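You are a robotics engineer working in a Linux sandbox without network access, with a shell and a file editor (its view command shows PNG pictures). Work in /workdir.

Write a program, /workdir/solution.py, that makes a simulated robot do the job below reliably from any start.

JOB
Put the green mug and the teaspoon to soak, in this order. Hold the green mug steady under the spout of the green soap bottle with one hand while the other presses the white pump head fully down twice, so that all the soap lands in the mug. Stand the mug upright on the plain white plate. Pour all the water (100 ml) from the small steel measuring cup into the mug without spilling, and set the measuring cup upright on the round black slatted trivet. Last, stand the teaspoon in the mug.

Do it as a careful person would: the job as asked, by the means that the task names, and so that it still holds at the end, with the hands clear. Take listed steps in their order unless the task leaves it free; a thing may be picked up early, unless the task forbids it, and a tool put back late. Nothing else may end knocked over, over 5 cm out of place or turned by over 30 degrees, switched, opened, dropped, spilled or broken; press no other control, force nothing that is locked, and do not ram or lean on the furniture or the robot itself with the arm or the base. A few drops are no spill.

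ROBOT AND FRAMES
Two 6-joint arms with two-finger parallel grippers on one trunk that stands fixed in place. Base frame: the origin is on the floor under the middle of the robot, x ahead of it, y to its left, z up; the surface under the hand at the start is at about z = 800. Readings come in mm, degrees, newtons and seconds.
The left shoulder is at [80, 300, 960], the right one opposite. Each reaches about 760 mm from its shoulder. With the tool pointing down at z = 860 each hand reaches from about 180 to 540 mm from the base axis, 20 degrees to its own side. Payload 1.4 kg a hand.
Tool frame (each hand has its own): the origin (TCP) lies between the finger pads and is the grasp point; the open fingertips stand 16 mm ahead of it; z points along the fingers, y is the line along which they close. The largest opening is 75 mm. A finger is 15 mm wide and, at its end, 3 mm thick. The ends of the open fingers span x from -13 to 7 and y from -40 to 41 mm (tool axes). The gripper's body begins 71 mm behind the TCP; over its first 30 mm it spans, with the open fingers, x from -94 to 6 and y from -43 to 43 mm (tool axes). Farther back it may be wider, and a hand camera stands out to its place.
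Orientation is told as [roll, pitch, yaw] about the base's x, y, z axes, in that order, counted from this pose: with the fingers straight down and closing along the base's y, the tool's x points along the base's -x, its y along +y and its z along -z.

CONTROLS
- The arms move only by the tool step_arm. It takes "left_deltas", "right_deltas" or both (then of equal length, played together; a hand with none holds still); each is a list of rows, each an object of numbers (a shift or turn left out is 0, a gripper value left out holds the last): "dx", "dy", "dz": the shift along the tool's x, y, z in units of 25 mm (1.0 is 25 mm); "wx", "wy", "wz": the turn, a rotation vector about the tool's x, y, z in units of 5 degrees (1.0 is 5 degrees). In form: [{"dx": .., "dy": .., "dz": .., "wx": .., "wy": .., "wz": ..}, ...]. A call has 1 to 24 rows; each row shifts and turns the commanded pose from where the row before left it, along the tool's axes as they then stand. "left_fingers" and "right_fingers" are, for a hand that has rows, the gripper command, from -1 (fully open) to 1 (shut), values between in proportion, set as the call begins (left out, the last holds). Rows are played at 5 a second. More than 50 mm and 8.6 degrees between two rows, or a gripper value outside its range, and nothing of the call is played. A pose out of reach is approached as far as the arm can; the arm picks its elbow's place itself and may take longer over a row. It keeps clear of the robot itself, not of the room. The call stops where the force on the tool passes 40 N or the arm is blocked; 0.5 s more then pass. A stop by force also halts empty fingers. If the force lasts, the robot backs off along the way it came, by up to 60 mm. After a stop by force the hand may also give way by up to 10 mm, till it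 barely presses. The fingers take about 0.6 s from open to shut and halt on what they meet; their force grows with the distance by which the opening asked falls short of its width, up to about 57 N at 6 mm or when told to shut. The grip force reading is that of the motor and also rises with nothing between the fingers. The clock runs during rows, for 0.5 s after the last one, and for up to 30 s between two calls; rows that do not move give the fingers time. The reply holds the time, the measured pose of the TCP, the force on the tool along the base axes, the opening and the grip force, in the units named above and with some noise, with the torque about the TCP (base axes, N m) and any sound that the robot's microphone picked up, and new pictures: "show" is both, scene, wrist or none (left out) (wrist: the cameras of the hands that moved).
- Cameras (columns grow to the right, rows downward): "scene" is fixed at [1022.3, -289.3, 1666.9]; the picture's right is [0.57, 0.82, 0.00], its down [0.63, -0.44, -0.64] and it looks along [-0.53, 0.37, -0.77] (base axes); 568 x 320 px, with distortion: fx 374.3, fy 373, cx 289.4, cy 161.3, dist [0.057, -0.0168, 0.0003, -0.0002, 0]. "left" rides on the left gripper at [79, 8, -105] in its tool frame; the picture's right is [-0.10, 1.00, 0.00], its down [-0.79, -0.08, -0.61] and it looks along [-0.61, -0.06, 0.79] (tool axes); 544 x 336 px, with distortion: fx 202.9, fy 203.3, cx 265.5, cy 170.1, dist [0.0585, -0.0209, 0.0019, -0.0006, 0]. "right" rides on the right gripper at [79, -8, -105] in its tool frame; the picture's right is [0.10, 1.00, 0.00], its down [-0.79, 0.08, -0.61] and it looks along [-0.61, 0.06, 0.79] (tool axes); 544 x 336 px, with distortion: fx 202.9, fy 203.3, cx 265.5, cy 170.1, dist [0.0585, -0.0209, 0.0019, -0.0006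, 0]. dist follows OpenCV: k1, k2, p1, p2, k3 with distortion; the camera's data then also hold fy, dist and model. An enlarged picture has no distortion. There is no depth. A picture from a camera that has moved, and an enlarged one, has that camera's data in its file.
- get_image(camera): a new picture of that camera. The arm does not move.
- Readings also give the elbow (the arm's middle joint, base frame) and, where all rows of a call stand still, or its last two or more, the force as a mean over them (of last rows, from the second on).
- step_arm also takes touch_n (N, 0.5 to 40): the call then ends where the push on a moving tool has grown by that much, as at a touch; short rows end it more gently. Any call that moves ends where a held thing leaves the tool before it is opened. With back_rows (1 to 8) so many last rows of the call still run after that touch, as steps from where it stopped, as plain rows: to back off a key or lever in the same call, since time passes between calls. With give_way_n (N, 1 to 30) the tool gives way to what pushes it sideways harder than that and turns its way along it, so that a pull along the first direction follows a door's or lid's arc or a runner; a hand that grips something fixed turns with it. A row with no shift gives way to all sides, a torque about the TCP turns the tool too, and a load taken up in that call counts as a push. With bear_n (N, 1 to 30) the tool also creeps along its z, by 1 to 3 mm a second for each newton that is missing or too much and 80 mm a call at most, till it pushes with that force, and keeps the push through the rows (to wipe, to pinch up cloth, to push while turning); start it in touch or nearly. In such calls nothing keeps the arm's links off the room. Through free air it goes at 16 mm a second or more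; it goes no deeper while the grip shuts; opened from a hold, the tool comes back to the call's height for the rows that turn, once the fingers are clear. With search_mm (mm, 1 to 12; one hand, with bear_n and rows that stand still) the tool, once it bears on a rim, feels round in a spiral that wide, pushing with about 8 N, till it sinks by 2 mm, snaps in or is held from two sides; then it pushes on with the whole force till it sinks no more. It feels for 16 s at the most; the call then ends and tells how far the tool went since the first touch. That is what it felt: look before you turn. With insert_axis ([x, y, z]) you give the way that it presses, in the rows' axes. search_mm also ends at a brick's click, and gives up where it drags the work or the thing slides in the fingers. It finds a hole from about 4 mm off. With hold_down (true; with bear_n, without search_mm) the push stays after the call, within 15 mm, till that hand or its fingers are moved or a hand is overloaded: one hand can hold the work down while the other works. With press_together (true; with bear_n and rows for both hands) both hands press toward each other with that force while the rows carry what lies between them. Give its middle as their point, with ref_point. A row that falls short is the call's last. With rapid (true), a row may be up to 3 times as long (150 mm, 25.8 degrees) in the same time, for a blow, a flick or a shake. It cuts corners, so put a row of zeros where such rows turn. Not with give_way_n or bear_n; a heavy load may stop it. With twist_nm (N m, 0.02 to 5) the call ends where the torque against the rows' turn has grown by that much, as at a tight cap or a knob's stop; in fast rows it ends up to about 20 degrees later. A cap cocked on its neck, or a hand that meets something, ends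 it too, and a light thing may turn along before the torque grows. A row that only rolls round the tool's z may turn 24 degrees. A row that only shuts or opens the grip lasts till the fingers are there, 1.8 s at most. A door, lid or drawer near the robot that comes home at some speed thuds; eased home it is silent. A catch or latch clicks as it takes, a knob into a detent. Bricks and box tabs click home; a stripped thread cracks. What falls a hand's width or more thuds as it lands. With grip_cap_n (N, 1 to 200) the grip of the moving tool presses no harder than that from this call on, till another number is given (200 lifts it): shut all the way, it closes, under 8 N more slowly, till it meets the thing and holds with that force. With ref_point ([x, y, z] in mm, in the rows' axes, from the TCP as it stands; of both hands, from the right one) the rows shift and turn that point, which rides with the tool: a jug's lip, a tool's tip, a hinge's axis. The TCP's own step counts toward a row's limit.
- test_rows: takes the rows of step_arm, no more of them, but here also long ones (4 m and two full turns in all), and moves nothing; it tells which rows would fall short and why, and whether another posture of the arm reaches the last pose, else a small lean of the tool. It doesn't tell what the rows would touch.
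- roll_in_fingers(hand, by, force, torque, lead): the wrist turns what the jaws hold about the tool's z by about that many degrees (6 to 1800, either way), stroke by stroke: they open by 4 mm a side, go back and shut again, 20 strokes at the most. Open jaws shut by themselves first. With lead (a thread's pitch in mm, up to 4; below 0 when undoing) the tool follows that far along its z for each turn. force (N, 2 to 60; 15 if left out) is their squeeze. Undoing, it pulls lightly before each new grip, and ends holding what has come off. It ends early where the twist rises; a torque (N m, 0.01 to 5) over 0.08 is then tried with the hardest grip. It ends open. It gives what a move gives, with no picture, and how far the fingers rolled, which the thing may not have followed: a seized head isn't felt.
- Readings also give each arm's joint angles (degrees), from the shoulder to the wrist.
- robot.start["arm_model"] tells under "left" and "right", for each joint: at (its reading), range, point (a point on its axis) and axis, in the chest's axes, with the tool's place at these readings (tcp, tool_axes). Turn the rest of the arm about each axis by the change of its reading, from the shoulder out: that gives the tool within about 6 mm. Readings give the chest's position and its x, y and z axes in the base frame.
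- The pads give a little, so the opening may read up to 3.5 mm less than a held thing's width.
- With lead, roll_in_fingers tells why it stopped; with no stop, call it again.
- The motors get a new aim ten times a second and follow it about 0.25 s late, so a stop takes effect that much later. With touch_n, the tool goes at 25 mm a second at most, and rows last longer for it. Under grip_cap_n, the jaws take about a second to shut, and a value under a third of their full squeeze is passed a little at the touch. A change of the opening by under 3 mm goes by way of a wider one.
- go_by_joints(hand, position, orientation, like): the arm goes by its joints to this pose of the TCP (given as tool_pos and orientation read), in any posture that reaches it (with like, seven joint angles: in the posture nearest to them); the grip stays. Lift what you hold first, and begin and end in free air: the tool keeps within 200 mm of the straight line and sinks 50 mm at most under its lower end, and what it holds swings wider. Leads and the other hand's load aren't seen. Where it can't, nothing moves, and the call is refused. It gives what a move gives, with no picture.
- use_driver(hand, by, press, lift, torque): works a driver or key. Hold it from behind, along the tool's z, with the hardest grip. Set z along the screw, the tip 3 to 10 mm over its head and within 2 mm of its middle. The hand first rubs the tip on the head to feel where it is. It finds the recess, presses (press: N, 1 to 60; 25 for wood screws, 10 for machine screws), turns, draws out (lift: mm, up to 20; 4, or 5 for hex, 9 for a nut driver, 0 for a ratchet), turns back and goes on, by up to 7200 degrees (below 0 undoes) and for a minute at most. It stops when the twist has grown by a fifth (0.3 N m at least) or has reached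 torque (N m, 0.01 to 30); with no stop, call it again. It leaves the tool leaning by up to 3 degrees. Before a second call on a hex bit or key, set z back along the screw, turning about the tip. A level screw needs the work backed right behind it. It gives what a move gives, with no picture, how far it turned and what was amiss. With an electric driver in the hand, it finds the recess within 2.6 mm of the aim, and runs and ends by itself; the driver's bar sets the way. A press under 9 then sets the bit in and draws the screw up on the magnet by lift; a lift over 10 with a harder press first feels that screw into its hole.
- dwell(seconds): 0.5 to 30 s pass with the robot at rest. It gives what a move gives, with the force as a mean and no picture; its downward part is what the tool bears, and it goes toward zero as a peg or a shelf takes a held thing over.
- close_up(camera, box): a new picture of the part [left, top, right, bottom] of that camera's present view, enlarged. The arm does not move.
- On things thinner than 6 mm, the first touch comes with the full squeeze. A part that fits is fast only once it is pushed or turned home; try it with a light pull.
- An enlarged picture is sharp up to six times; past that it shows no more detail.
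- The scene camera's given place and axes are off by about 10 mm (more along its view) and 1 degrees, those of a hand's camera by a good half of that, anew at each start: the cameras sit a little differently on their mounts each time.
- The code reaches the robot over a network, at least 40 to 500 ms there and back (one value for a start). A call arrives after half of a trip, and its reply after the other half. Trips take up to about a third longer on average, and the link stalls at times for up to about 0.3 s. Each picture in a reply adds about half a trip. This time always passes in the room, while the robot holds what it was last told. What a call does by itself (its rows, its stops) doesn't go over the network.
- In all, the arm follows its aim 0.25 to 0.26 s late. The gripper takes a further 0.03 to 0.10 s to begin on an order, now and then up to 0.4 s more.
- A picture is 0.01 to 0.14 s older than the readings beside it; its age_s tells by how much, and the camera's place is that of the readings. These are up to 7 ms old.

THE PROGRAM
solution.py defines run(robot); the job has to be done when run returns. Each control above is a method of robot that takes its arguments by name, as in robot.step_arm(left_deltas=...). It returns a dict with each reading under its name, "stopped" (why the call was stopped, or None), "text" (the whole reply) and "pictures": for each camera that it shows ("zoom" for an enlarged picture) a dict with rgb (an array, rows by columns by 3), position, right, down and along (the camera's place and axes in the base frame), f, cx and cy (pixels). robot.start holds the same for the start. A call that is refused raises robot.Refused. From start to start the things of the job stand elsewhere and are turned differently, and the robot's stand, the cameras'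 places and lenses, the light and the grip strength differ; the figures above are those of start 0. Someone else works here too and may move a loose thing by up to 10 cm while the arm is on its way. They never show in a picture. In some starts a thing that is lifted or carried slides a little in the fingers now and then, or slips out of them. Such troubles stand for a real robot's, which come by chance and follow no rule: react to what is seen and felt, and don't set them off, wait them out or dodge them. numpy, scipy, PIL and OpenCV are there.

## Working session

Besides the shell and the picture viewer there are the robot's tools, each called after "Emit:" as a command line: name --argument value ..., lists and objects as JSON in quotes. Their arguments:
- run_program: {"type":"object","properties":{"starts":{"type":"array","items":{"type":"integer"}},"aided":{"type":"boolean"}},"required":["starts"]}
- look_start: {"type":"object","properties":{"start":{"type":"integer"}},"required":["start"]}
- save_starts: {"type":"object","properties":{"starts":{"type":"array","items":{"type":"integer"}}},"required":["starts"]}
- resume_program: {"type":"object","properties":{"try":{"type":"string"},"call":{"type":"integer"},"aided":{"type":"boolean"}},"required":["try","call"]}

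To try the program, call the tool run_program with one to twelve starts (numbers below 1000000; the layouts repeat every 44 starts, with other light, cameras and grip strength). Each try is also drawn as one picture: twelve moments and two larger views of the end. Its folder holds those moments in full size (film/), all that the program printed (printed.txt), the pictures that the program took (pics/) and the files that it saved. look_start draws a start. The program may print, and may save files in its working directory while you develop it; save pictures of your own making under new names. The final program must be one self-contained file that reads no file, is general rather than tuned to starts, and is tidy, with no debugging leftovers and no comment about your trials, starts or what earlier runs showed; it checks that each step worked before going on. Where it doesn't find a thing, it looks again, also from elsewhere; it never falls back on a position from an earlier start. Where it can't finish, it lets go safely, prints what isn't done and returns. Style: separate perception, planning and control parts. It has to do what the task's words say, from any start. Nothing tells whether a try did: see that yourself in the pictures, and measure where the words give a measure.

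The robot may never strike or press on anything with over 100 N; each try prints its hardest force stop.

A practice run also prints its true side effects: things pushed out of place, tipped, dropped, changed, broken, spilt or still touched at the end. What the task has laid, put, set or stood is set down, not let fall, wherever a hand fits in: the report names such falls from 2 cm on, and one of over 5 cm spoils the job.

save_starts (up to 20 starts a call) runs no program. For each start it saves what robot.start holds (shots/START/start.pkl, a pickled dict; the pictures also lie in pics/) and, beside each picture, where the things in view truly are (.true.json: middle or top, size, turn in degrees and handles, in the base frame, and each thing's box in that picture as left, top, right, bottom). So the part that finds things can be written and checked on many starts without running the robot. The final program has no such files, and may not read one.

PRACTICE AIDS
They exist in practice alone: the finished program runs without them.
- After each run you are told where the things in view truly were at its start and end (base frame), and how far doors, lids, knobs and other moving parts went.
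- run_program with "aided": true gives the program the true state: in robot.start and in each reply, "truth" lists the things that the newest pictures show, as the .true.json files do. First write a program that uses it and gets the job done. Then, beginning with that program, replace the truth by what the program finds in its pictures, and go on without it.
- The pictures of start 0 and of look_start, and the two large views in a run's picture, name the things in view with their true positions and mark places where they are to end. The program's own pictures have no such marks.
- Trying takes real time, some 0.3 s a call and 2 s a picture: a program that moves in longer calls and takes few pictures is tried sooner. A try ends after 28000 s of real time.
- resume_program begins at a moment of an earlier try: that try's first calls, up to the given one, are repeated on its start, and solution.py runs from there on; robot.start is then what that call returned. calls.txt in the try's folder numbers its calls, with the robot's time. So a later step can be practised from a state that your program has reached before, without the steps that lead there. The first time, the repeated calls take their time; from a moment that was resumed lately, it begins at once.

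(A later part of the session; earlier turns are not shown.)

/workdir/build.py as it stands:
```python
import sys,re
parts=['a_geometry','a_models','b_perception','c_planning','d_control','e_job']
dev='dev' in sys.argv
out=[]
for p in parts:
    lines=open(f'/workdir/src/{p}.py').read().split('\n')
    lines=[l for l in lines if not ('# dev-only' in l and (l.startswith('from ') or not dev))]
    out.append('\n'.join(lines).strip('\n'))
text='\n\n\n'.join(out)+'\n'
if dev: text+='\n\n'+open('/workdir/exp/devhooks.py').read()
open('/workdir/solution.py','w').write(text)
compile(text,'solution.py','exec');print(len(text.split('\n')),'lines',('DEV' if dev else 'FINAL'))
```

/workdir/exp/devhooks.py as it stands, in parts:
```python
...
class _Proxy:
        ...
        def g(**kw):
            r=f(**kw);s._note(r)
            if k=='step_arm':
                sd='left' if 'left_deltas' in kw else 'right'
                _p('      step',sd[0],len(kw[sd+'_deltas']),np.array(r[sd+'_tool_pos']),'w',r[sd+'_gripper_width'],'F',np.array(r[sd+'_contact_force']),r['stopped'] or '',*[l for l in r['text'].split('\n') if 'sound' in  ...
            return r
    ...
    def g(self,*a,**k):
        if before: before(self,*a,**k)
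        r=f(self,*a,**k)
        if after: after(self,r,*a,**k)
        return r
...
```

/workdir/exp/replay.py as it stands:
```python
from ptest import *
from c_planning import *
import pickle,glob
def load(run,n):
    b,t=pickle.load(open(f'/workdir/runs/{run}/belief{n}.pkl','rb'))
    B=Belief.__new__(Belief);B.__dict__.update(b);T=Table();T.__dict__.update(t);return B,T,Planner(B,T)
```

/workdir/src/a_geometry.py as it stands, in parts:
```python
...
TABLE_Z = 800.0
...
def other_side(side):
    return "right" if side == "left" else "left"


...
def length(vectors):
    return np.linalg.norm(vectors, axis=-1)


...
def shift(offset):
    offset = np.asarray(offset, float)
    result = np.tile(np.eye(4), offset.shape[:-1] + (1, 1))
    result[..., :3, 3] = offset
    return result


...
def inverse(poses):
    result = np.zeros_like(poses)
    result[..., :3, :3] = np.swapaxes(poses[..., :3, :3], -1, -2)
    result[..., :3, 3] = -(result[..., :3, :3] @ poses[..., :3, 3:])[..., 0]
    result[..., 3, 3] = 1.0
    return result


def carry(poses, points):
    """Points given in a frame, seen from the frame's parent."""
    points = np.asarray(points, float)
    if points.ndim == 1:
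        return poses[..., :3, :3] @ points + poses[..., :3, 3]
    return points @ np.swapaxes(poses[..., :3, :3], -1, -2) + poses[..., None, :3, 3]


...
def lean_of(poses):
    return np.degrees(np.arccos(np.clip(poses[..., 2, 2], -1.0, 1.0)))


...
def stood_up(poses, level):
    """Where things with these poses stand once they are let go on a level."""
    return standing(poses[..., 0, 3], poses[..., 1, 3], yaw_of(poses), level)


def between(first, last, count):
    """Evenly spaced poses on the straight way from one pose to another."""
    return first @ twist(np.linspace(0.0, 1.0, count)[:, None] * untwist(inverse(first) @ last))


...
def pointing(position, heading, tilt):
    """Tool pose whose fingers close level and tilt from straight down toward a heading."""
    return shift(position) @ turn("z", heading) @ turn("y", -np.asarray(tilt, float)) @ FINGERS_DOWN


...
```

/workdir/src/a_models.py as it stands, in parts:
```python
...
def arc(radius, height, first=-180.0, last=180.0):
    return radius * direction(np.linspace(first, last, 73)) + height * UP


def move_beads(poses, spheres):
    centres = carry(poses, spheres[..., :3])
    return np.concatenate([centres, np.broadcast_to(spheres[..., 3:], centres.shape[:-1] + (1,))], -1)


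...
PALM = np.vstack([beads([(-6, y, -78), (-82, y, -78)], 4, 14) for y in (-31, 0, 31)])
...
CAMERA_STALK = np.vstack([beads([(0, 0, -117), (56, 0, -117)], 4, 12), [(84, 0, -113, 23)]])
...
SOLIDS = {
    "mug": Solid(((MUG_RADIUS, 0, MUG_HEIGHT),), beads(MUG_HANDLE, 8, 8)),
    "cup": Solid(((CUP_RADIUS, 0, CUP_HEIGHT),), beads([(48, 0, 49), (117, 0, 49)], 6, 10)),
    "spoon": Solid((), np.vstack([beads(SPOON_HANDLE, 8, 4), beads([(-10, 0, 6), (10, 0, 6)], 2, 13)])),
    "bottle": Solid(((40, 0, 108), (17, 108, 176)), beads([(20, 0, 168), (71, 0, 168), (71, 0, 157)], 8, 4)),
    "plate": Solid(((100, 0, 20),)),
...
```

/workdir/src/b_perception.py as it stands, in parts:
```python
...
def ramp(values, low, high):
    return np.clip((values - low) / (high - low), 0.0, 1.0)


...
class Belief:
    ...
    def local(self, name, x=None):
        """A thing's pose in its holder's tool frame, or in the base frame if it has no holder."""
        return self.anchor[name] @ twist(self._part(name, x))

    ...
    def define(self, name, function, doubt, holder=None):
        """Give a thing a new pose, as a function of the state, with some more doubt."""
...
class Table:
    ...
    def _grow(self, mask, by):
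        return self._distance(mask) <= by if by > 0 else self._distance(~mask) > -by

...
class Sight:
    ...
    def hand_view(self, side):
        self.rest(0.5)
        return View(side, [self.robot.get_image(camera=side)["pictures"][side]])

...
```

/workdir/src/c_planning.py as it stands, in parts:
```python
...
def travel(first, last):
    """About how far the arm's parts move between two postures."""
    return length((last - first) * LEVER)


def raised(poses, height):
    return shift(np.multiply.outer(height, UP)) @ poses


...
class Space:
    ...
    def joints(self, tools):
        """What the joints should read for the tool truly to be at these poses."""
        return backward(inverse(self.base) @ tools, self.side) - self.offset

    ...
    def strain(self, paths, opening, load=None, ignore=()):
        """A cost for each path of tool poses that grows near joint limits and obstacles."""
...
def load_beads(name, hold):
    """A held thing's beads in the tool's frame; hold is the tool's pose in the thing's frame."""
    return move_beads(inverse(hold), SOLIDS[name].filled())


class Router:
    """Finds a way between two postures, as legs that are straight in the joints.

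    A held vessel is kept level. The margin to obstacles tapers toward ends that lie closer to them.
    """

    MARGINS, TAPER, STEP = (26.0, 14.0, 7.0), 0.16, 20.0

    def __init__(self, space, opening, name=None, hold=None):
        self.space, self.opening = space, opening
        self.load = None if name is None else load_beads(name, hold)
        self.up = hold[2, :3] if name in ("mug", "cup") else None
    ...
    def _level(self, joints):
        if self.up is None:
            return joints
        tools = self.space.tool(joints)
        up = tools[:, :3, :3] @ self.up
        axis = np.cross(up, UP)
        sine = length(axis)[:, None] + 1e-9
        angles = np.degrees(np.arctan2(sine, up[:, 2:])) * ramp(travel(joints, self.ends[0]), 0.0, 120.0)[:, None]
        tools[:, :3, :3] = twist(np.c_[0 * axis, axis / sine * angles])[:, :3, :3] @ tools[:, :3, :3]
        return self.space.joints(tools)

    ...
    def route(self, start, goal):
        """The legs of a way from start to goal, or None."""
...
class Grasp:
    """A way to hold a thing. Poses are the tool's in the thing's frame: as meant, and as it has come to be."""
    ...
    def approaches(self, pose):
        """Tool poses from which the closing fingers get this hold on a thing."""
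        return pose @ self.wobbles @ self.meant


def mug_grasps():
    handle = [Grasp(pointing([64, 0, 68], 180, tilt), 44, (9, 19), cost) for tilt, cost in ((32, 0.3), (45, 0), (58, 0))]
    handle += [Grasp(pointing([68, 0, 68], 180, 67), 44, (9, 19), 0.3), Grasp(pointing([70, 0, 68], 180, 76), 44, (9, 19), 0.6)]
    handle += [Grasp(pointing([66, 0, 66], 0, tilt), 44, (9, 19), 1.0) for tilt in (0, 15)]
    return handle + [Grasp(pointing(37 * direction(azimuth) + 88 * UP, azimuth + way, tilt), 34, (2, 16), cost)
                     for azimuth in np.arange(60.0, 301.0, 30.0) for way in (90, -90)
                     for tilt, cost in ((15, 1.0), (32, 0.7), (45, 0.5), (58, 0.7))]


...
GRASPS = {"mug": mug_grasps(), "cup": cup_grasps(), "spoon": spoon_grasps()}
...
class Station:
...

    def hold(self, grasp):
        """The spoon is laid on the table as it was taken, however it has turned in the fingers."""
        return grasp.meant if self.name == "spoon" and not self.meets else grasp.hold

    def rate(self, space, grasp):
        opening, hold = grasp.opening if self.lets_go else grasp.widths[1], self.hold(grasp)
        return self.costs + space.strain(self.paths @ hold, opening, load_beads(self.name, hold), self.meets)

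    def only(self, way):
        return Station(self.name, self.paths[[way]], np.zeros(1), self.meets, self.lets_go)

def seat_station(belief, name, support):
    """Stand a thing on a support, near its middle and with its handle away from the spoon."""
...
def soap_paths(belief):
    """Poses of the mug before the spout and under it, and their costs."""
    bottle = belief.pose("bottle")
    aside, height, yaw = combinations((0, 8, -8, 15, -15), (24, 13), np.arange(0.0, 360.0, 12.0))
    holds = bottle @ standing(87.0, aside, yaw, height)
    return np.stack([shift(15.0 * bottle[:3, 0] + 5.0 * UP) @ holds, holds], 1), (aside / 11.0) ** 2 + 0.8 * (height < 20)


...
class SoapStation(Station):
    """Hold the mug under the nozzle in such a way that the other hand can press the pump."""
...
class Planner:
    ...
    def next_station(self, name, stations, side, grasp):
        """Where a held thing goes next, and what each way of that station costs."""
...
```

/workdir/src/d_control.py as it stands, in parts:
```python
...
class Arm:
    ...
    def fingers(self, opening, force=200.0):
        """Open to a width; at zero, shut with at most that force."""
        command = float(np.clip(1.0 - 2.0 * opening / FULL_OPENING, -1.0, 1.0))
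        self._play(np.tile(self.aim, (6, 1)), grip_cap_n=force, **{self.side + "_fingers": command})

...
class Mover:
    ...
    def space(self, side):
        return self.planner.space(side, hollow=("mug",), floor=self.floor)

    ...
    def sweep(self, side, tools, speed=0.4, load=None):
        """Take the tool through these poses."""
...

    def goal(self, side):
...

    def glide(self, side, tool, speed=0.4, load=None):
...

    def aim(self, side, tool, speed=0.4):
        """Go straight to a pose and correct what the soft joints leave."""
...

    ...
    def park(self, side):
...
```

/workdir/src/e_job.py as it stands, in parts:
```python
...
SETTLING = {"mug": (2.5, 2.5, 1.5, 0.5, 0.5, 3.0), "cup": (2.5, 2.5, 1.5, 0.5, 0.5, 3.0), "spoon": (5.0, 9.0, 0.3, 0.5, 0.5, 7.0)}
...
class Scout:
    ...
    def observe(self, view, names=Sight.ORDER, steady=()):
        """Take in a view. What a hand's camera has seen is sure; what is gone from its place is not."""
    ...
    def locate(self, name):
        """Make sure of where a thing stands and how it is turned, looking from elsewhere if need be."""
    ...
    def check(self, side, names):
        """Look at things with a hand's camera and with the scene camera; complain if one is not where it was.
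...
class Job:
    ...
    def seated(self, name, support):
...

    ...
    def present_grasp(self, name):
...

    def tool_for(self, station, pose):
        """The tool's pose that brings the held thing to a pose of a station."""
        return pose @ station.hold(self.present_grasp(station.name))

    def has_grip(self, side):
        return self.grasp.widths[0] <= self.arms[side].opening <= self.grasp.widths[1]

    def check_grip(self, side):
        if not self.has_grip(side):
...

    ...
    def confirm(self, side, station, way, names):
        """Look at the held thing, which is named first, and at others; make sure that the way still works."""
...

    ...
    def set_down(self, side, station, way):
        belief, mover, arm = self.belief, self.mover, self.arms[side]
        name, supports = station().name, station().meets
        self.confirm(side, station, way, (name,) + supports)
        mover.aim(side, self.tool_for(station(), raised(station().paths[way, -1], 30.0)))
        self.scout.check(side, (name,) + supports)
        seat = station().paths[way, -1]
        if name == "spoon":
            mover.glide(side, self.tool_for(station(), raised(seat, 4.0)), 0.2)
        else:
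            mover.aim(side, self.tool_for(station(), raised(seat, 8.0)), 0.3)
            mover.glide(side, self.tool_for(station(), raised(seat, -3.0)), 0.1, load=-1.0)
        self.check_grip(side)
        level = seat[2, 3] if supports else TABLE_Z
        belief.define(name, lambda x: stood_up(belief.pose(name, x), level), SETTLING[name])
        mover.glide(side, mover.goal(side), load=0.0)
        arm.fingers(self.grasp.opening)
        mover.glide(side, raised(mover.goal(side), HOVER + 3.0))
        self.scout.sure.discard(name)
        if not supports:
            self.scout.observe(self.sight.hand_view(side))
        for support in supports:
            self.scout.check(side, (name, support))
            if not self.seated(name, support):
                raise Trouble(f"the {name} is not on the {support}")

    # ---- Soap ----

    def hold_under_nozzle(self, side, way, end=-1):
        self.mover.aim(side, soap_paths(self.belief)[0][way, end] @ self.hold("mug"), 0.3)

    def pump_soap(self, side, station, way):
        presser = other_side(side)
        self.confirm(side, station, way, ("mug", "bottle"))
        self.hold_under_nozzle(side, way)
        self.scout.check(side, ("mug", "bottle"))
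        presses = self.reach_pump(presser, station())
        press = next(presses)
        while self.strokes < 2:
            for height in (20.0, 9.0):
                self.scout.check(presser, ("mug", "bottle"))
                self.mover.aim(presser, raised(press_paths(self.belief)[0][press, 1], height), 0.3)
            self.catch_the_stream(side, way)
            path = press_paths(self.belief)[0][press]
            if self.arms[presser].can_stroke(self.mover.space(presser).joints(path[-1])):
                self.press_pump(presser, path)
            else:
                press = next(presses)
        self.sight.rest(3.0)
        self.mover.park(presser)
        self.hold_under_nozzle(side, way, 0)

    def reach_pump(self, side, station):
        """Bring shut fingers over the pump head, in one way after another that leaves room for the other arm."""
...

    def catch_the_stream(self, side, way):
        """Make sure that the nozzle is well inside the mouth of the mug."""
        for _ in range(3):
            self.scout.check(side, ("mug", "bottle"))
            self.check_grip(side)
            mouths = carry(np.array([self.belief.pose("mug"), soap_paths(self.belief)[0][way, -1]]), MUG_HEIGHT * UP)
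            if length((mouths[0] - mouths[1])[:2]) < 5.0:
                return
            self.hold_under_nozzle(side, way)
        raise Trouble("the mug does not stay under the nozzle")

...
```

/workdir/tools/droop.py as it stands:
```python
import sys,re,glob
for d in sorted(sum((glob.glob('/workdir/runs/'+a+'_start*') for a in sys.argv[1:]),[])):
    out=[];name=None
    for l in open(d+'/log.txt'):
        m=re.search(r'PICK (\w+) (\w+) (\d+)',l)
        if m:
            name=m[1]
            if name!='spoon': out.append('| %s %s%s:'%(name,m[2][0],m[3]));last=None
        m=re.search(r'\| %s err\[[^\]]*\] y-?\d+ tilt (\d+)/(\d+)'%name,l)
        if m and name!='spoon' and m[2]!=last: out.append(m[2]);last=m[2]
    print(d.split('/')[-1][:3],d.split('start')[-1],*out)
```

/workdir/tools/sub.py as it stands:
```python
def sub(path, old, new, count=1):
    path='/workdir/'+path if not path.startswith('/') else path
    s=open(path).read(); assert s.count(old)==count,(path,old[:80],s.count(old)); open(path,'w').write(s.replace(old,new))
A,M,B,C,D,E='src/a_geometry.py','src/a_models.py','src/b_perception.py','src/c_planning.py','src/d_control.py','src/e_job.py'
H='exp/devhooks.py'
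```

```bash
cd /workdir && sed -n 420,700p src/b_perception.py
```

```text
class Table:
    """A map of the table within reach: where it is, where it is bare, and where something unknown lies."""

    STEP, CLUTTER_HEIGHT = 5.0, 150.0
    CORNER = np.array([100.0, -950.0])
    GRID = CORNER + STEP * np.moveaxis(np.mgrid[:170, :380], 0, -1)
    IN_REACH = shoulder_distance(GRID) < 880.0

    def __init__(self):
        self.inside = self.IN_REACH
        self._room = np.zeros(self.inside.shape, np.float32)
        self._clutter = np.full(self.inside.shape, 999.0, np.float32)

    def survey(self, view, eye):
        """Map it from a view in which the known things and the arms have been hidden."""
        cells = view.cells(view.pixels(carry(eye, np.dstack([self.GRID, np.full(self.inside.shape, TABLE_Z)]))))
        known, colour = np.isfinite(view.cover[cells]), view.rgb[cells].astype(float) + 1.0
        plain = (view.cues[cells][..., PLAIN] > 128) & ~known
        light = colour.mean(-1)
        top = np.median(colour[plain & (light >= np.percentile(light[plain], 75))], axis=0)
        ratio = colour / top
        alike = plain & (ratio.min(-1) > 0.68) & (ratio.min(-1) > 0.9 * ratio.max(-1))
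        count, labels = cv2.connectedComponents(np.uint8(self._grow(alike, -6.0)), connectivity=4)
        bright = np.bincount(labels[ratio.min(-1) > 0.88], minlength=count)[1:]
        bare = self._grow(np.isin(labels, 1 + np.flatnonzero(bright > 0.1 * bright.max())), 6.0)
        hull = cv2.fillConvexPoly(np.zeros(bare.shape, np.uint8), cv2.convexHull(cv2.findNonZero(np.uint8(bare))), 1) > 0
        strange = self._grow(hull, -15.0) & ~alike & ~self._grow(known, 20.0)
        strange = self._grow(self._grow(strange, -6.0), 6.0) | view.blank[cells]
        self.inside = self._grow(hull, 15.0) & self.IN_REACH
        self._clutter = self._distance(strange & (np.cumsum(bare, axis=0) * self.STEP > 60.0))
        self._room = self._distance(~hull | strange)

    def _distance(self, mask):
        return np.minimum(cv2.distanceTransform(np.uint8(~mask), cv2.DIST_L2, 5), 200.0) * self.STEP

    def _grow(self, mask, by):
        return self._distance(mask) <= by if by > 0 else self._distance(~mask) > -by

    def _cells(self, points):
        index = np.int32((points[..., :2] - self.CORNER) / self.STEP + 0.5)
        return tuple(np.clip(index[..., i], 0, self.inside.shape[i] - 1) for i in (0, 1))

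    def spots(self, near=None, within=np.inf):
        return self.GRID[self.inside & (True if near is None else length(self.GRID - near[:2]) < within)]

    def room(self, points):
        """How far these points lie from the table's edge and from unknown things."""
        return self._room[self._cells(points)]

    def clutter_distance(self, points):
        return np.hypot(self._clutter[self._cells(points)], np.maximum(points[..., 2] - TABLE_Z - self.CLUTTER_HEIGHT, 0.0))


class Sight:
    """Takes pictures, finds the things in them and keeps the belief up to date."""

    ORDER = ("bottle", "trivet", "plate", "mug", "roll", "jug", "cup", "spoon")
    FIT = {"mug": 0.45, "cup": 0.42, "spoon": 0.38, "bottle": 0.42, "plate": 0.25, "trivet": 0.55, "roll": 0.33, "jug": 0.33}
    FIRST_FIT = {"mug": 0.5, "cup": 0.55, "spoon": 0.5, "bottle": 0.45, "plate": 0.45, "trivet": 0.7, "roll": 0.55, "jug": 0.62}
    SLID_FIT = {"mug": 0.52, "cup": 0.55, "spoon": 0.62}
    WORK_RADIUS, PICKING_REACH, TOO_NEAR = 530.0, 740.0, 100.0
    DETAIL = {"mug": 0.45, "cup": 0.45, "spoon": 0.62, "bottle": 0.42}
    YAWS = np.arange(0.0, 360.0, 4.0)
    GRAZING = np.sin(np.radians(24.0))

    def __init__(self, robot, belief):
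        self.robot, self.belief = robot, belief
        self.table, self.rng = Table(), np.random.default_rng(0)
        self.turn_votes, self.decoys = {}, {name: [] for name in SOLIDS}

    def rest(self, seconds):
        self.belief.read(self.robot.dwell(seconds=seconds))

    def hand_view(self, side):
        self.rest(0.5)
        return View(side, [self.robot.get_image(camera=side)["pictures"][side]])

    def _zoom(self, centre, part):
        """An enlarged part of the scene camera's picture."""
        size = np.array(self.robot.start["pictures"]["scene"]["rgb"].shape[1::-1])
        corner = np.clip(np.asarray(centre) - part / 2.0, 0.0, 1.0 - part)
        box = [int(round(n)) for n in np.r_[corner * size, (corner + part) * size]]
        return self.robot.close_up(camera="scene", box=box)["pictures"]["zoom"]

    def overview(self):
        return View("scene", [self._zoom((u, v), 0.4) for u in (0.2, 0.5, 0.8) for v in (0.2, 0.5, 0.8)])

    def scene_view(self, point, reach):
        """The scene camera's view of what lies within some reach of a point."""
        picture, inside = self.robot.start["pictures"]["scene"], carry(inverse(self.belief.camera("scene")), point)
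        size, scale = np.array(picture["rgb"].shape[1::-1]), picture["f"] / inside[2]
        centre = (inside[:2] * scale + (picture["cx"], picture["cy"])) / size
        return View("scene", [self._zoom(centre, float(np.clip(2.0 * reach * scale / size[1], 0.2, 0.5)))])

    def _match(self, view, outline, function):
        pose, jacobian = self.belief.linearise(function)
        spread = jacobian @ self.belief.spread @ jacobian.T + 1e-6 * np.eye(6)
        return match(view, outline, pose, spread, self.rng), jacobian

    def _hide(self, view, without=()):
        eye = inverse(self.belief.camera(view.camera))
        view.hide([move_beads(eye, part) for part in self.belief.parts(without)])
        return eye

    def _hide_others(self, view, name):
        return self._hide(view, (name, "plate", "trivet"))

    def _outline(self, name):
        return Outline.of(name, turned=name not in self.turn_votes, on_table=name not in self.belief.holder and on_table(self.belief.pose(name)))

    def _match_thing(self, view, name):
        self._hide_others(view, name)
        return self._match(view, self._outline(name), lambda x: inverse(self.belief.camera(view.camera, x)) @ self.belief.pose(name, x))

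    def see_fingers(self, view):
        """Learn how a hand's camera sits on its mount from the fingers in its picture."""
        belief, side = self.belief, view.camera
        view.hide([])
        found, jacobian = self._match(view, Outline.of_fingers(belief.opening[side]),
                                      lambda x: inverse(belief.camera(side, x)) @ belief.tool(side, x))
        if found.fit > 0.6:
            belief.absorb(jacobian, found)
        return found.fit > 0.6

    def see(self, view, name, shifted=None, fits=FIT):
        """Look for a thing where it is believed to be: True, False, or None if the view can't tell.

        With shifted, it may lie off by about that much.
        """
        if shifted is not None:
            spread = self.belief.spread.copy()
            self.belief.shake(name, shifted)
            verdict = self.see(view, name, fits=fits)
            self.belief.spread = self.belief.spread if verdict else spread
            return verdict
        belief = self.belief
        expected = self._hide_others(view, name) @ belief.pose(name)
        detail = view.f / max(expected[2, 3], 1.0) / self.DETAIL.get(name, 0.35)
        if view.judge(self._outline(name), expected[None], 1.5)[1][0] < 0.25 or detail < 0.7:
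            return None
        found, jacobian = self._match_thing(view, name)
        self.last = found  # dev-only
        if found.share < (0.3 if name in belief.holder else 0.4):
            return None
        if found.fit < fits[name] or found.surprise > 25.0:
            gone = found.fit < 0.6 * self.FIT[name] or found.surprise > 25.0
            return False if gone and detail > 1.0 and found.share > 0.6 and expected[2, 3] > self.TOO_NEAR else None
        belief.absorb(jacobian, found)
        if name in self.turn_votes:
            self._vote_on_turn(view, name)
        return True

    def _vote_on_turn(self, view, name):
        """Add up over views where a thing's handle or spout points, till one way stands out."""
        belief = self.belief
        poses = inverse(belief.camera(view.camera)) @ belief.pose(name) @ turn("z", self.YAWS)
        blur = np.clip(1.5 * view.f / poses[0, 2, 3], 1.5, 3.0)
        votes = self.turn_votes[name] = self.turn_votes[name] + evidence(*view.judge(Outline.of(name, body=False), poses, blur))
        best = self.YAWS[votes.argmax()]
        if votes.max() > max(votes[np.abs(wrap(self.YAWS - best)) > 25.0].max(), 0.0) + 0.3:
            del self.turn_votes[name]
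            belief.define(name, lambda x: belief.local(name, x) @ turn("z", best), [0, 0, 0, 0, 0, 4.0])
            self.see(view, name)

    def track(self, view, name, steady=False):
        """Like see, but follow a thing that has slid in the fingers or been moved on the table, unless it is steady."""
        belief = self.belief
        if steady:
            return self.see(view, name) or None
        if name in belief.holder:
            return (self.see(view, name, [1.5, 0.5, 1.5, 1.0, 2.0, 1.0])
                    or self.see(view, name, [7.0, 1.5, 7.0, 3.0, 10.0, 3.0], self.SLID_FIT))
        place, turns = belief.pose(name)[:3, 3], bool(MARKS[name][1])
        verdict = self.see(view, name, [0.6, 0.6, 0.0, 0.0, 0.0, 0.6 * turns])
        sight_line = belief.camera(view.camera)[:3, 3] - place
        if verdict or sight_line[2] < self.GRAZING * length(sight_line):
            return verdict or None
        if self.see(view, name, [6.0, 6.0, 1.0, 0.5, 0.5, 6.0 * turns], self.FIRST_FIT | self.SLID_FIT):
            return True
        return None if verdict is None else self.find(view, name, self.table.spots(place, 135.0))

    def track_all(self, view, names=ORDER, steady=()):
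        return {name: self.track(view, name, name in steady) for name in self.ORDER if name in names and name in self.belief.anchor}

    def choose_hold(self, views, name, poses, doubt):
        """Take the one among these poses in the tool's frame that a held thing shows."""
        belief, merits = self.belief, []
        for pose in poses:
            belief.hold(name, belief.holder[name], pose, doubt)
            found = [self._match_thing(view, name)[0] for view in views]
            merits.append(sum(evidence(one.fit, one.share) - 0.006 * one.surprise for one in found))
        self.results = merits  # dev-only
        belief.hold(name, belief.holder[name], poses[int(np.argmax(merits))], doubt)
        for view in views:
            self.see(view, name)

    def spoon_stands(self, view):
        """Whether the spoon's handle shows over the rim of the mug."""
        mug = self._hide(view, ("mug", "plate")) @ self.belief.pose("mug")
        outline = Outline(marks([(0, 0, -22), (0, 0, 38)], 14, 2.6).astype(np.float32), None)
        around, skew, lean = (grid.ravel() for grid in np.mgrid[:360:3.0, -30:31:15.0, 14:39:6.0])
        poses = mug @ turn("z", around) @ shift([MUG_RADIUS - 6.0, 0.0, MUG_HEIGHT]) @ turn("z", skew) @ turn("y", lean)
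        spread = np.diag(np.square([1.5, 1.5, 0.1, 3.0, 3.0, 0.1]))
        best = poses[peaks(poses[:, :3, 3], evidence(*view.judge(outline, poses, 1.5)), 5.0, 6)]
        found = max((match(view, outline, pose, spread, self.rng) for pose in best), key=lambda one: evidence(one.fit, one.share))
        self.last, self.best = found, best  # dev-only
        return found.fit > 0.55 and found.share > 0.7

    def _ground(self, points):
        """How high over the table a thing would rest at these places."""
        heights = np.zeros(points.shape[:-1])
        for name in PROFILES.keys() & self.belief.anchor.keys():
            heights = np.maximum(heights, np.interp(length((points - self.belief.pose(name)[:3, 3])[..., :2]), *PROFILES[name], right=0.0))
        return heights

    def _resting(self, name, spots, yaws):
        poses = standing(spots[..., 0], spots[..., 1], yaws).reshape(-1, 4, 4)
        if name in CARRIED:
            near, far = (self._ground(carry(poses, [along, 0.0, 0.0])) for along in (0.0, 110.0 * (name == "spoon")))
            poses = poses @ shift(np.outer(near, UP)) @ turn("y", np.degrees(np.arctan2(near - far, 110.0)))
        return poses

    def _candidates(self, view, name, spots):
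        """The best poses among these spots: first by the round body alone, then in every turn."""
        eye = self._hide_others(view, name)
        poses = eye @ self._resting(name, spots, 0.0)
        blur = np.clip(3.0 * view.f / np.median(length(poses[:, :3, 3])), 1.5, 5.0)
        fit, share = view.judge(Outline.of(name, turned=False), poses, blur)
        merit = np.where(share > 0.3, np.sqrt(share) * (fit + 0.5), -9.0)
        spots = spots[peaks(spots, merit, *((6.0, 250) if name == "spoon" else (15.0, 20)))]
        poses = self._resting(name, spots[:, None], self.YAWS if MARKS[name][1] else np.zeros(1))
        merit = evidence(*view.judge(Outline.of(name), eye @ poses, blur))
        poses = poses[peaks(carry(poses, [60.0, 0, 0]), merit, 15.0, 6)]
        spread = np.diag(np.square([4.0, 4.0, 4.0, 1.0, 1.0, 3.0]))
        return [(pose, match(view, Outline.of(name), eye @ pose, spread, self.rng)) for pose in poses]

    def find(self, view, name, spots):
        """Search these spots for a thing; if it is there, the belief has it from now on."""
        belief = self.belief
        for other in set(belief.anchor) - set(belief.holder) - {name}:
            stacked = {name, other} & set(CARRIED) and {name, other} & set(PROFILES)
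            if SOLIDS[other].drums and not stacked:
                room = SOLIDS[other].drums[0][0] + (SOLIDS[name].drums[0][0] if SOLIDS[name].drums else 15.0)
                spots = spots[length(spots - belief.pose(other)[:2, 3]) > room - 12.0]
        if not len(spots):
            return False
        pose, found = max(self._candidates(view, name, spots), key=lambda pair: evidence(pair[1].fit, pair[1].share))
        self.last = self.first = found  # dev-only
        if found.fit < self.FIRST_FIT[name] or found.share < 0.4:
            return False
        rocking = 1.0 + 8.0 * (name == "spoon" and not on_table(pose))
        belief.place(name, pose @ twist(found.step * [1, 1, 0, 0, 0, 1]),
                     [25.0, 25.0, 0.3 * rocking, 0.3 * rocking, 0.3 * rocking, 8.0 if name == "spoon" else 0.1])
        if name in CORES:
            self.turn_votes[name] = np.zeros(len(self.YAWS))
        self.see(view, name)
        return True

    def likely_spots(self, name):
        """The things of the job stand round the bottle; where a look-alike was found, the thing is not."""
        if name == "roll":
            return self.table.GRID[self.table.IN_REACH]
        known = "bottle" in self.belief.anchor
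        spots = self.table.spots(self.belief.pose("bottle")[:3, 3], self.WORK_RADIUS) if known else self.table.spots()
        for decoy in self.decoys[name]:
            spots = spots[length(spots - decoy[:2]) > 45.0]
        return spots[shoulder_distance(spots) < self.PICKING_REACH] if name in CARRIED else spots

    def find_missing(self, view, names):
        """Search a view for those of the things that are not known yet."""
        for name in self.ORDER:
            if name in names and name not in self.belief.anchor:
                self.find(view, name, self.likely_spots(name))

    def map_table(self, view):
        self.table.survey(view, self._hide(view))
```

```bash
cd /workdir && python3 - <<'E'
import cv2,glob,numpy as np
for f in sorted(glob.glob('runs/0*/table.png')):
    im=cv2.imread(f)[::-1,::-1];m=np.uint8(im[...,2]>0)
    n,l,st,c=cv2.connectedComponentsWithStats(m)
    o=[(int(100+5*c[i,1]),int(-950+5*c[i,0]),int(st[i,4])) for i in range(1,n) if st[i,4]<400 and min(np.hypot(100+5*c[i,1]-80,-950+5*c[i,0]-s*300) for s in(1,-1))<760]
    if o: print(f.split('/')[1],o)
E
```

```text
027_start25 [(396, -584, 54)]
027_start3 [(360, -675, 1), (402, -582, 69), (400, -728, 148), (518, -704, 158), (577, -654, 54)]
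027_start4 [(705, 495, 1), (755, 450, 5), (792, 538, 27), (790, 420, 5)]
028_start0 [(452, -532, 59), (425, -620, 1)]
028_start1 [(475, -910, 23), (620, -380, 9), (765, -359, 381), (705, -520, 5), (782, -506, 35), (770, -415, 5)]
030_start44 [(438, -535, 39), (697, -585, 100)]
030_start45 [(461, -942, 17), (525, -912, 52)]
030_start49 [(403, -886, 74), (462, -297, 8), (745, -575, 5)]
030_start50 [(448, -910, 322), (578, -568, 91), (720, 80, 3), (735, 80, 1), (750, -200, 5), (745, 80, 1), (805, 80, 1)]
030_start51 [(591, -723, 335), (627, -604, 62)]
030_start52 [(406, -892, 143), (411, -784, 90), (520, -841, 45)]
030_start53 [(393, -912, 107), (420, -770, 1), (512, -892, 148), (772, -222, 62), (818, 221, 18)]
030_start54 [(410, -565, 1), (565, -681, 33), (580, -635, 17), (715, -270, 5), (782, -20, 6)]
030_start55 [(458, -942, 23)]
030_start56 [(317, -732, 8)]
030_start57 [(294, -905, 114), (297, -781, 74), (303, -268, 10), (412, -886, 138), (466, -928, 44), (472, -856, 63), (800, 100, 91), (800, 230, 5)]
031_start49 [(404, -886, 76), (462, -297, 8), (745, -575, 5)]
031_start51 [(452, -747, 337), (456, -523, 25), (588, -703, 399), (627, -604, 61)]
031_start52 [(407, -892, 145), (411, -784, 87), (520, -841, 41)]
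031_start54 [(566, -678, 45), (581, -632, 10)]
031_start58 [(405, -919, 83), (458, -940, 29), (464, -866, 86), (625, -225, 9), (670, -225, 1), (695, -225, 3), (742, -228, 6)]
031_start59 [(516, -720, 80), (571, -642, 13), (652, -475, 10), (742, -277, 8)]
031_start60 [(454, -942, 23), (445, -10, 5), (518, -914, 86), (770, 160, 5)]
031_start62 [(385, -874, 18), (405, -780, 45)]
031_start63 [(400, -932, 138), (468, -580, 18), (455, 117, 8), (521, -612, 96), (625, 20, 1), (722, 23, 82)]
031_start64 [(348, -940, 38), (359, -832, 71), (465, -913, 104), (528, -910, 84), (657, -275, 2), (688, -274, 5), (722, -273, 6)]
031_start65 [(797, -315, 8)]
032_start0 [(452, -532, 61), (425, -620, 1)]
032_start1 [(479, -933, 23), (620, -387, 20), (724, -286, 220), (786, -508, 34)]
032_start16 [(459, -944, 16), (445, -10, 5), (530, -900, 7), (535, -884, 17), (650, -270, 1), (717, -270, 2)]
032_start23 [(395, -475, 17), (441, -815, 370), (401, -621, 399), (685, -757, 23), (712, 180, 4), (755, 180, 11), (802, 180, 4)]
032_start25 [(398, -584, 55)]
032_start26 [(401, -581, 39), (557, -678, 35), (567, -632, 14)]
032_start3 [(360, -675, 1), (401, -582, 67), (399, -728, 150), (518, -707, 163), (570, -705, 5), (576, -656, 57)]
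032_start5 [(410, -950, 19), (411, -885, 65), (455, -295, 5)]
032_start6 [(445, -910, 311), (578, -564, 77), (708, 385, 166), (769, 72, 156)]
033_start4 [(710, 490, 1), (725, 480, 5), (755, 450, 5), (795, 536, 29), (810, 395, 5), (832, 372, 8)]
033_start49 [(402, -883, 56), (465, -295, 5), (745, -575, 5)]
033_start51 [(455, -515, 1), (593, -722, 337), (627, -604, 61)]
033_start54 [(410, -565, 1), (565, -681, 33), (581, -635, 18), (715, -270, 5), (782, -20, 6)]
033_start60 [(350, -815, 1), (456, -942, 25), (445, -10, 5), (520, -914, 84), (765, 162, 10)]
033_start63 [(401, -932, 139), (456, 116, 10), (521, -612, 95), (625, 20, 1), (723, 23, 86)]
```

```bash
cd /workdir && grep -n "def between" -A6 src/a_geometry.py; grep -n "def stood_up" -A8 src/a_geometry.py; PYTHONPATH=tools:$PYTHONPATH python3 - <<'E'
from sub import *
sub(C,'''    handle += [Grasp(pointing([68, 0, 68], 180, 67), 44, (9, 19), 0.3), Grasp(pointing([70, 0, 68], 180, 76), 44, (9, 19), 0.6)]
''','''    handle += [Grasp(pointing([68, 0, 68], 180, 67), 44, (9, 19), 0.3)]
''')
sub(C,'''        return pose @ self.wobbles @ self.meant

''','''        return pose @ self.wobbles @ self.meant

    def resting(self):
        """The hold on a vessel that stands. If it has sagged, its support turns it back as far as the hand needs room."""
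        holds = np.concatenate([self.hold[None], between(self.hold, self.meant, 8)])
        hand = move_beads(holds, np.vstack([PALM, CAMERA_STALK]))
        room = (hand[..., 2] - hand[..., 3]).min(1)
        return holds[np.argmax(room > min(room[-1], 18.0) - 3.0)]

''')
sub(C,'''        """The spoon is laid on the table as it was taken, however it has turned in the fingers."""
        return grasp.meant if self.name == "spoon" and not self.meets else grasp.hold
''','''        """The hold that counts here. The spoon is laid on the table as it was taken, however it has turned since."""
        if self.name == "spoon":
            return grasp.hold if self.meets else grasp.meant
        return grasp.resting() if self.lets_go else grasp.hold
''')
sub(C,'''    A held vessel is kept level. The margin to obstacles tapers toward ends that lie closer to them.''',
'''    A held vessel is kept level between the ends. The margin to obstacles tapers toward ends that lie closer to them.''')
sub(C,'''ramp(travel(joints, self.ends[0]), 0.0, 120.0)[:, None]''','''ramp(travel(joints[:, None], self.ends).min(1), 0.0, 120.0)[:, None]''')
sub(B,'''        strange = self._grow(self._grow(strange, -6.0), 6.0) | view.blank[cells]
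''','''        labels = cv2.connectedComponents(np.uint8(self._grow(self._grow(strange, -6.0), 6.0)))[1]
        strange = (labels > 0) & (np.bincount(labels.ravel())[labels] * self.STEP ** 2 > self.SPECK_AREA) | view.blank[cells]
''')
sub(B,'''    STEP, CLUTTER_HEIGHT = 5.0, 150.0''','''    STEP, CLUTTER_HEIGHT, SPECK_AREA = 5.0, 150.0, 750.0''')
sub(E,'''        """The tool's pose that brings the held thing to a pose of a station."""
        return pose @ station.hold(self.present_grasp(station.name))
''','''        """The tool's pose that brings the held thing to a pose of a station; of a vessel that hangs askew, its lowest edge."""
        tool = pose @ station.hold(self.present_grasp(station.name))
        if station.name == "spoon":
            return tool
        hanging, upright = carry(np.array([tool @ self.belief.local(station.name), pose]), arc(SOLIDS[station.name].drums[0][0], 0.0))
        return shift((upright - hanging)[hanging[:, 2].argmin()]) @ tool
''')
sub(E,'''        seat = station().paths[way, -1]
        if name == "spoon":
            mover.glide(side, self.tool_for(station(), raised(seat, 4.0)), 0.2)
        else:
            mover.aim(side, self.tool_for(station(), raised(seat, 8.0)), 0.3)
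            mover.glide(side, self.tool_for(station(), raised(seat, -3.0)), 0.1, load=-1.0)
        self.check_grip(side)
        level = seat[2, 3] if supports else TABLE_Z
        belief.define(name, lambda x: stood_up(belief.pose(name, x), level), SETTLING[name])
''','''        seat, resting = station().paths[way, -1], station().hold(self.present_grasp(name))
        if name == "spoon":
            mover.glide(side, raised(seat, 4.0) @ resting, 0.2)
        else:
            touch = self.tool_for(station(), seat)
            mover.aim(side, raised(touch, 8.0), 0.3)
            down = np.concatenate([between(mover.goal(side), touch, 4), between(touch, raised(seat, -3.0) @ resting, 4)])
            mover.sweep(side, down, 0.1, load=-1.0)
        self.check_grip(side)
        righted, level = self.hold(name) @ inverse(resting), seat[2, 3] if supports else TABLE_Z
        belief.define(name, lambda x: stood_up(belief.pose(name, x) @ righted, level), SETTLING[name])
''')
sub(E,'''        if not supports:
            self.scout.observe(self.sight.hand_view(side))
        for support in supports:
            self.scout.check(side, (name, support))
            if not self.seated(name, support):
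''','''        self.scout.observe(self.sight.hand_view(side))
        for support in supports:
            self.scout.locate(name)
            self.scout.locate(support)
            if not self.seated(name, support):
''')
sub(E,'''    def hold_under_nozzle(self, side, way, end=-1):
        self.mover.aim(side, soap_paths(self.belief)[0][way, end] @ self.hold("mug"), 0.3)

    def pump_soap(self, side, station, way):
        presser = other_side(side)
        self.confirm(side, station, way, ("mug", "bottle"))
        self.hold_under_nozzle(side, way)
        self.scout.check(side, ("mug", "bottle"))
''','''    def hold_under_nozzle(self, side, station, way):
        self.confirm(side, station, way, ("mug", "bottle"))
        self.mover.aim(side, soap_paths(self.belief)[0][way, -1] @ self.hold("mug"), 0.3)

    def pump_soap(self, side, station, way):
        presser = other_side(side)
        self.hold_under_nozzle(side, station, way)
        self.scout.check(side, ("mug", "bottle"))
''')
sub(E,'''            self.catch_the_stream(side, way)
''','''            self.catch_the_stream(side, station, way)
''')
sub(E,'''        self.mover.park(presser)
        self.hold_under_nozzle(side, way, 0)
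''','''        self.mover.park(presser)
        before, under = soap_paths(self.belief)[0][way]
        self.mover.glide(side, before @ inverse(under) @ self.mover.goal(side), 0.3)
''')
sub(E,'''    def catch_the_stream(self, side, way):''','''    def catch_the_stream(self, side, station, way):''')
sub(E,'''            if length((mouths[0] - mouths[1])[:2]) < 5.0:
                return
            self.hold_under_nozzle(side, way)
''','''            if length((mouths[0] - mouths[1]) * [1.0, 1.0, 0.5]) < 5.0:
                return
            self.hold_under_nozzle(side, station, way)
''')
E
cd exp; cat > t54.py <<'E'
from replay import *
from d_control import *
for run,n,name,sup in (('033_start35',21,'mug','plate'),('033_start71',41,'mug','plate'),('033_start79',52,'mug','plate'),('033_start60',65,'cup','trivet')):
    B,T,P=load(run,n);side=B.holder[name];hold=inverse(B.local(name))
    gi={'033_start35':1,'033_start71':2,'033_start79':3,'033_start60':5}[run];g=replace(GRASPS[name][gi],hold=hold)
    print(run,side,'tilt',round(180-lean_of(hold)),'rest',round(180-lean_of(g.resting())),'meant',round(180-lean_of(g.meant)))
    sts=[seat_station(B,name,sup)] if run!='033_start35' else [SoapStation(P),seat_station(B,name,sup)]
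    st,c=P.next_station(name,sts,side,g);way=c.argmin();print(st is sts[0],c.min())
    pose=st.paths[way,0];tool=pose@st.hold(g)
    h,u=carry(np.array([tool@B.local(name),pose]),arc(39,0.));tool=shift((u-h)[h[:,2].argmin()])@tool
    sp=P.space(side,hollow=('mug',),other_arm=False);R=Router(sp,14,name,hold);t=time.time();r=R.route(B.joints[side],sp.joints(tool))
    print(R.margin,R.end_gaps,None if r is None else [lean_of(sp.tool(l)@B.local(name)).round().astype(int).tolist() for l in r],time.time()-t)
E
python3 t54.py
```

```text
127:def between(first, last, count):
128-    """Evenly spaced poses on the straight way from one pose to another."""
129-    return first @ twist(np.linspace(0.0, 1.0, count)[:, None] * untwist(inverse(first) @ last))
130-
131-
132-# ---- The arm. Joints: base yaw, shoulder, elbow, wrist pitch, wrist side, roll. ----
133-
122:def stood_up(poses, level):
123-    """Where things with these poses stand once they are let go on a level."""
124-    return standing(poses[..., 0, 3], poses[..., 1, 3], yaw_of(poses), level)
125-
126-
127-def between(first, last, count):
128-    """Evenly spaced poses on the straight way from one pose to another."""
129-    return first @ twist(np.linspace(0.0, 1.0, count)[:, None] * untwist(inverse(first) @ last))
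130-
033_start35 right tilt 71 rest 63 meant 45
False 22.014530674626787
26.0 [52.4 50. ] [[1, 2, 2, 2, 2, 2, 3, 4, 6, 7]] 0.007428646087646484
033_start71 right tilt 85 rest 62 meant 58
True 0.0
7.0 [22.  36.2] None 1.637603998184204
033_start79 left tilt 73 rest 68 meant 67
False 4.783023040565443
26.0 [21.9 50. ] [[0, 1, 1], [1, 1, 0, 0, 0, 0, 0], [0, 0, 0, 0, 0, 0, 0, 0, 0, 0, 0, 0, 0, 0, 0, 0, 0, 0, 0, 0, 0, 0, 0, 0], [0, 0, 0, 0, 0, 0, 0, 0, 0, 0, 0, 0, 0, 1, 2, 3, 4, 4, 5]] 0.4146440029144287
033_start60 right tilt 74 rest 57 meant 50
True 4.112288229566677
26.0 [27.7 44.3] [[0, 1, 1, 1, 1, 0, 0, 0, 0, 0, 0, 0, 0, 0, 0, 0, 0, 0, 0, 0, 0, 0, 0, 0, 0, 0, 0, 0, 0, 0, 0, 0, 0, 0, 0, 0, 0, 0, 0, 0], [0, 0, 0, 0, 0, 0, 0, 0, 0, 0, 0, 0, 0, 0, 0, 0, 0, 0, 0, 0, 0, 0, 0, 0, 0], [0, 0, 0, 0, 2, 3, 6, 9, 13, 17]] 0.46690845489501953
```

```bash
cd /workdir && PYTHONPATH=tools:$PYTHONPATH python3 - <<'E'
from sub import *
sub(C,'''    def resting(self):
        """The hold on a vessel that stands. If it has sagged, its support turns it back as far as the hand needs room."""
        holds = np.concatenate([self.hold[None], between(self.hold, self.meant, 8)])
        hand = move_beads(holds, np.vstack([PALM, CAMERA_STALK]))
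        room = (hand[..., 2] - hand[..., 3]).min(1)
        return holds[np.argmax(room > min(room[-1], 18.0) - 3.0)]
''','''    def touchdown(self, radius):
        """The tool's poses, from a vessel's seat, as its lowest edge lands and as it stands.

        A vessel that has sagged in the fingers lands askew, and its seat rights it, if the hand needs the room.
        """
        holds = between(self.hold, self.meant, 8)
        hand = move_beads(holds, np.vstack([PALM, CAMERA_STALK]))
        room = (hand[..., 2] - hand[..., 3]).min(1)
        resting, foot = holds[np.argmax(room > min(room[-1], 18.0) - 3.0)], arc(radius, 0.0)
        hanging = carry(resting @ inverse(self.hold), foot)
        return shift((foot - hanging)[hanging[:, 2].argmin()]) @ resting, resting
''')
sub(C,'''    def hold(self, grasp):
        """The hold that counts here. The spoon is laid on the table as it was taken, however it has turned since."""
        if self.name == "spoon":
            return grasp.hold if self.meets else grasp.meant
        return grasp.resting() if self.lets_go else grasp.hold

    def rate(self, space, grasp):
        opening, hold = grasp.opening if self.lets_go else grasp.widths[1], self.hold(grasp)
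        return self.costs + space.strain(self.paths @ hold, opening, load_beads(self.name, hold), self.meets)
''','''    def holds(self, grasp):
        """The holds on the way and at its end. The spoon is laid on the table as it was taken, however it has turned since."""
        if self.lets_go and self.name != "spoon":
            return grasp.touchdown(SOLIDS[self.name].drums[0][0])
        return 2 * [grasp.meant if self.lets_go and not self.meets else grasp.hold]

    def rate(self, space, grasp):
        opening, (first, last) = grasp.opening if self.lets_go else grasp.widths[1], self.holds(grasp)
        tools = np.concatenate([self.paths[:, :-1] @ first, self.paths[:, -1:] @ last], 1)
        return self.costs + space.strain(tools, opening, load_beads(self.name, last), self.meets)
''')
sub(E,'''    def tool_for(self, station, pose):
        """The tool's pose that brings the held thing to a pose of a station; of a vessel that hangs askew, its lowest edge."""
        tool = pose @ station.hold(self.present_grasp(station.name))
        if station.name == "spoon":
            return tool
        hanging, upright = carry(np.array([tool @ self.belief.local(station.name), pose]), arc(SOLIDS[station.name].drums[0][0], 0.0))
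        return shift((upright - hanging)[hanging[:, 2].argmin()]) @ tool
''','''    def tool_for(self, station, pose):
        """The tool's pose that brings the held thing to a pose on its way at a station."""
        return pose @ station.holds(self.present_grasp(station.name))[0]
''')
sub(E,'''        seat, resting = station().paths[way, -1], station().hold(self.present_grasp(name))
''','''        seat, (landing, resting) = station().paths[way, -1], station().holds(self.present_grasp(name))
''')
sub(E,'''            touch = self.tool_for(station(), seat)
            mover.aim(side, raised(touch, 8.0), 0.3)
            down = np.concatenate([between(mover.goal(side), touch, 4), between(touch, raised(seat, -3.0) @ resting, 4)])
            mover.sweep(side, down, 0.1, load=-1.0)
''','''            mover.aim(side, raised(seat, 8.0) @ landing, 0.3)
            down = [between(mover.goal(side), seat @ landing, 4), between(seat @ landing, raised(seat, -3.0) @ resting, 4)]
            mover.sweep(side, np.concatenate(down), 0.1, load=-1.0)
''')
E
sed -i 's/st.hold(g)/st.holds(g)[0]/' exp/plantest.py; cd exp; cat > t54.py <<'E'
from replay import *
from d_control import *
for run,n,name,sup in (('033_start35',21,'mug','plate'),('033_start71',41,'mug','plate'),('033_start79',52,'mug','plate'),('033_start60',65,'cup','trivet')):
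    B,T,P=load(run,n);side=B.holder[name];hold=inverse(B.local(name))
    gi={'033_start35':1,'033_start71':2,'033_start79':3,'033_start60':5}[run];g=replace(GRASPS[name][gi],hold=hold)
    sts=[seat_station(B,name,sup)] if run!='033_start35' else [SoapStation(P),seat_station(B,name,sup)]
    st,c=P.next_station(name,sts,side,g);way=c.argmin();print(st is sts[0],c.min())
    pose=st.paths[way,0];tool=pose@st.holds(g)[0]
    sp=P.space(side,hollow=('mug',),other_arm=False);R=Router(sp,14,name,hold);t=time.time();r=R.route(B.joints[side],sp.joints(tool));print(R.ends.round())
    print(R.margin,R.end_gaps,None if r is None else [lean_of(sp.tool(l)@B.local(name)).round().astype(int).tolist() for l in r],time.time()-t)
E
python3 t54.py
```

```text
False 22.014530674626787
[[ 59.  26. 113. -32. -27.  -9.]
 [ 60.  13. 123. -22. -27. -12.]]
26.0 [52.4 50. ] [[1, 2, 2, 2, 2, 2, 3, 4, 6, 7]] 0.008319854736328125
True 0.414695867850645
[[  2.  45.  78. -14.  -2.   0.]
 [  1.  56.  47.  13.  -2.   0.]]
26.0 [22.  36.2] [[16, 13, 9, 7, 4, 2, 0, 0, 0, 0, 0, 0, 1, 1, 0, 0, 1], [1, 0, 0, 0, 0, 0, 0], [0, 1, 3, 6, 11, 16, 23]] 0.17849278450012207
False 4.783023040565443
[[-29.  62.  57. -11. -24.  -9.]
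 [-58.  22. 104.  49.  64.  84.]]
26.0 [21.9 50. ] [[0, 1, 1], [1, 1, 0, 0, 0, 0, 0], [0, 0, 0, 0, 0, 0, 0, 0, 0, 0, 0, 0, 0, 0, 0, 0, 0, 0, 0, 0, 0, 0, 0, 0], [0, 0, 0, 0, 0, 0, 0, 0, 0, 0, 0, 0, 0, 1, 2, 3, 4, 4, 5]] 0.4490330219268799
True 4.112288229566677
[[-79.  -8. 131.  56.  73.  87.]
 [ 17.  48.  61.  16. -14.  -9.]]
26.0 [27.7 44.3] [[0, 1, 1, 1, 1, 0, 0, 0, 0, 0, 0, 0, 0, 0, 0, 0, 0, 0, 0, 0, 0, 0, 0, 0, 0, 0, 0, 0, 0, 0, 0, 0, 0, 0, 0, 0, 0, 0, 0, 0], [0, 0, 0, 0, 0, 0, 0, 0, 0, 0, 0, 0, 0, 0, 0, 0, 0, 0, 0, 0, 0, 0, 0, 0, 0], [0, 0, 0, 0, 2, 3, 6, 9, 13, 17]] 0.4626584053039551
```

```bash
cd /workdir && sed -i 's/holds = between(self.hold, self.meant, 8)/holds = between(self.hold, self.meant, 8)/' src/c_planning.py && python3 build.py dev
```

```text
2402 lines DEV
```

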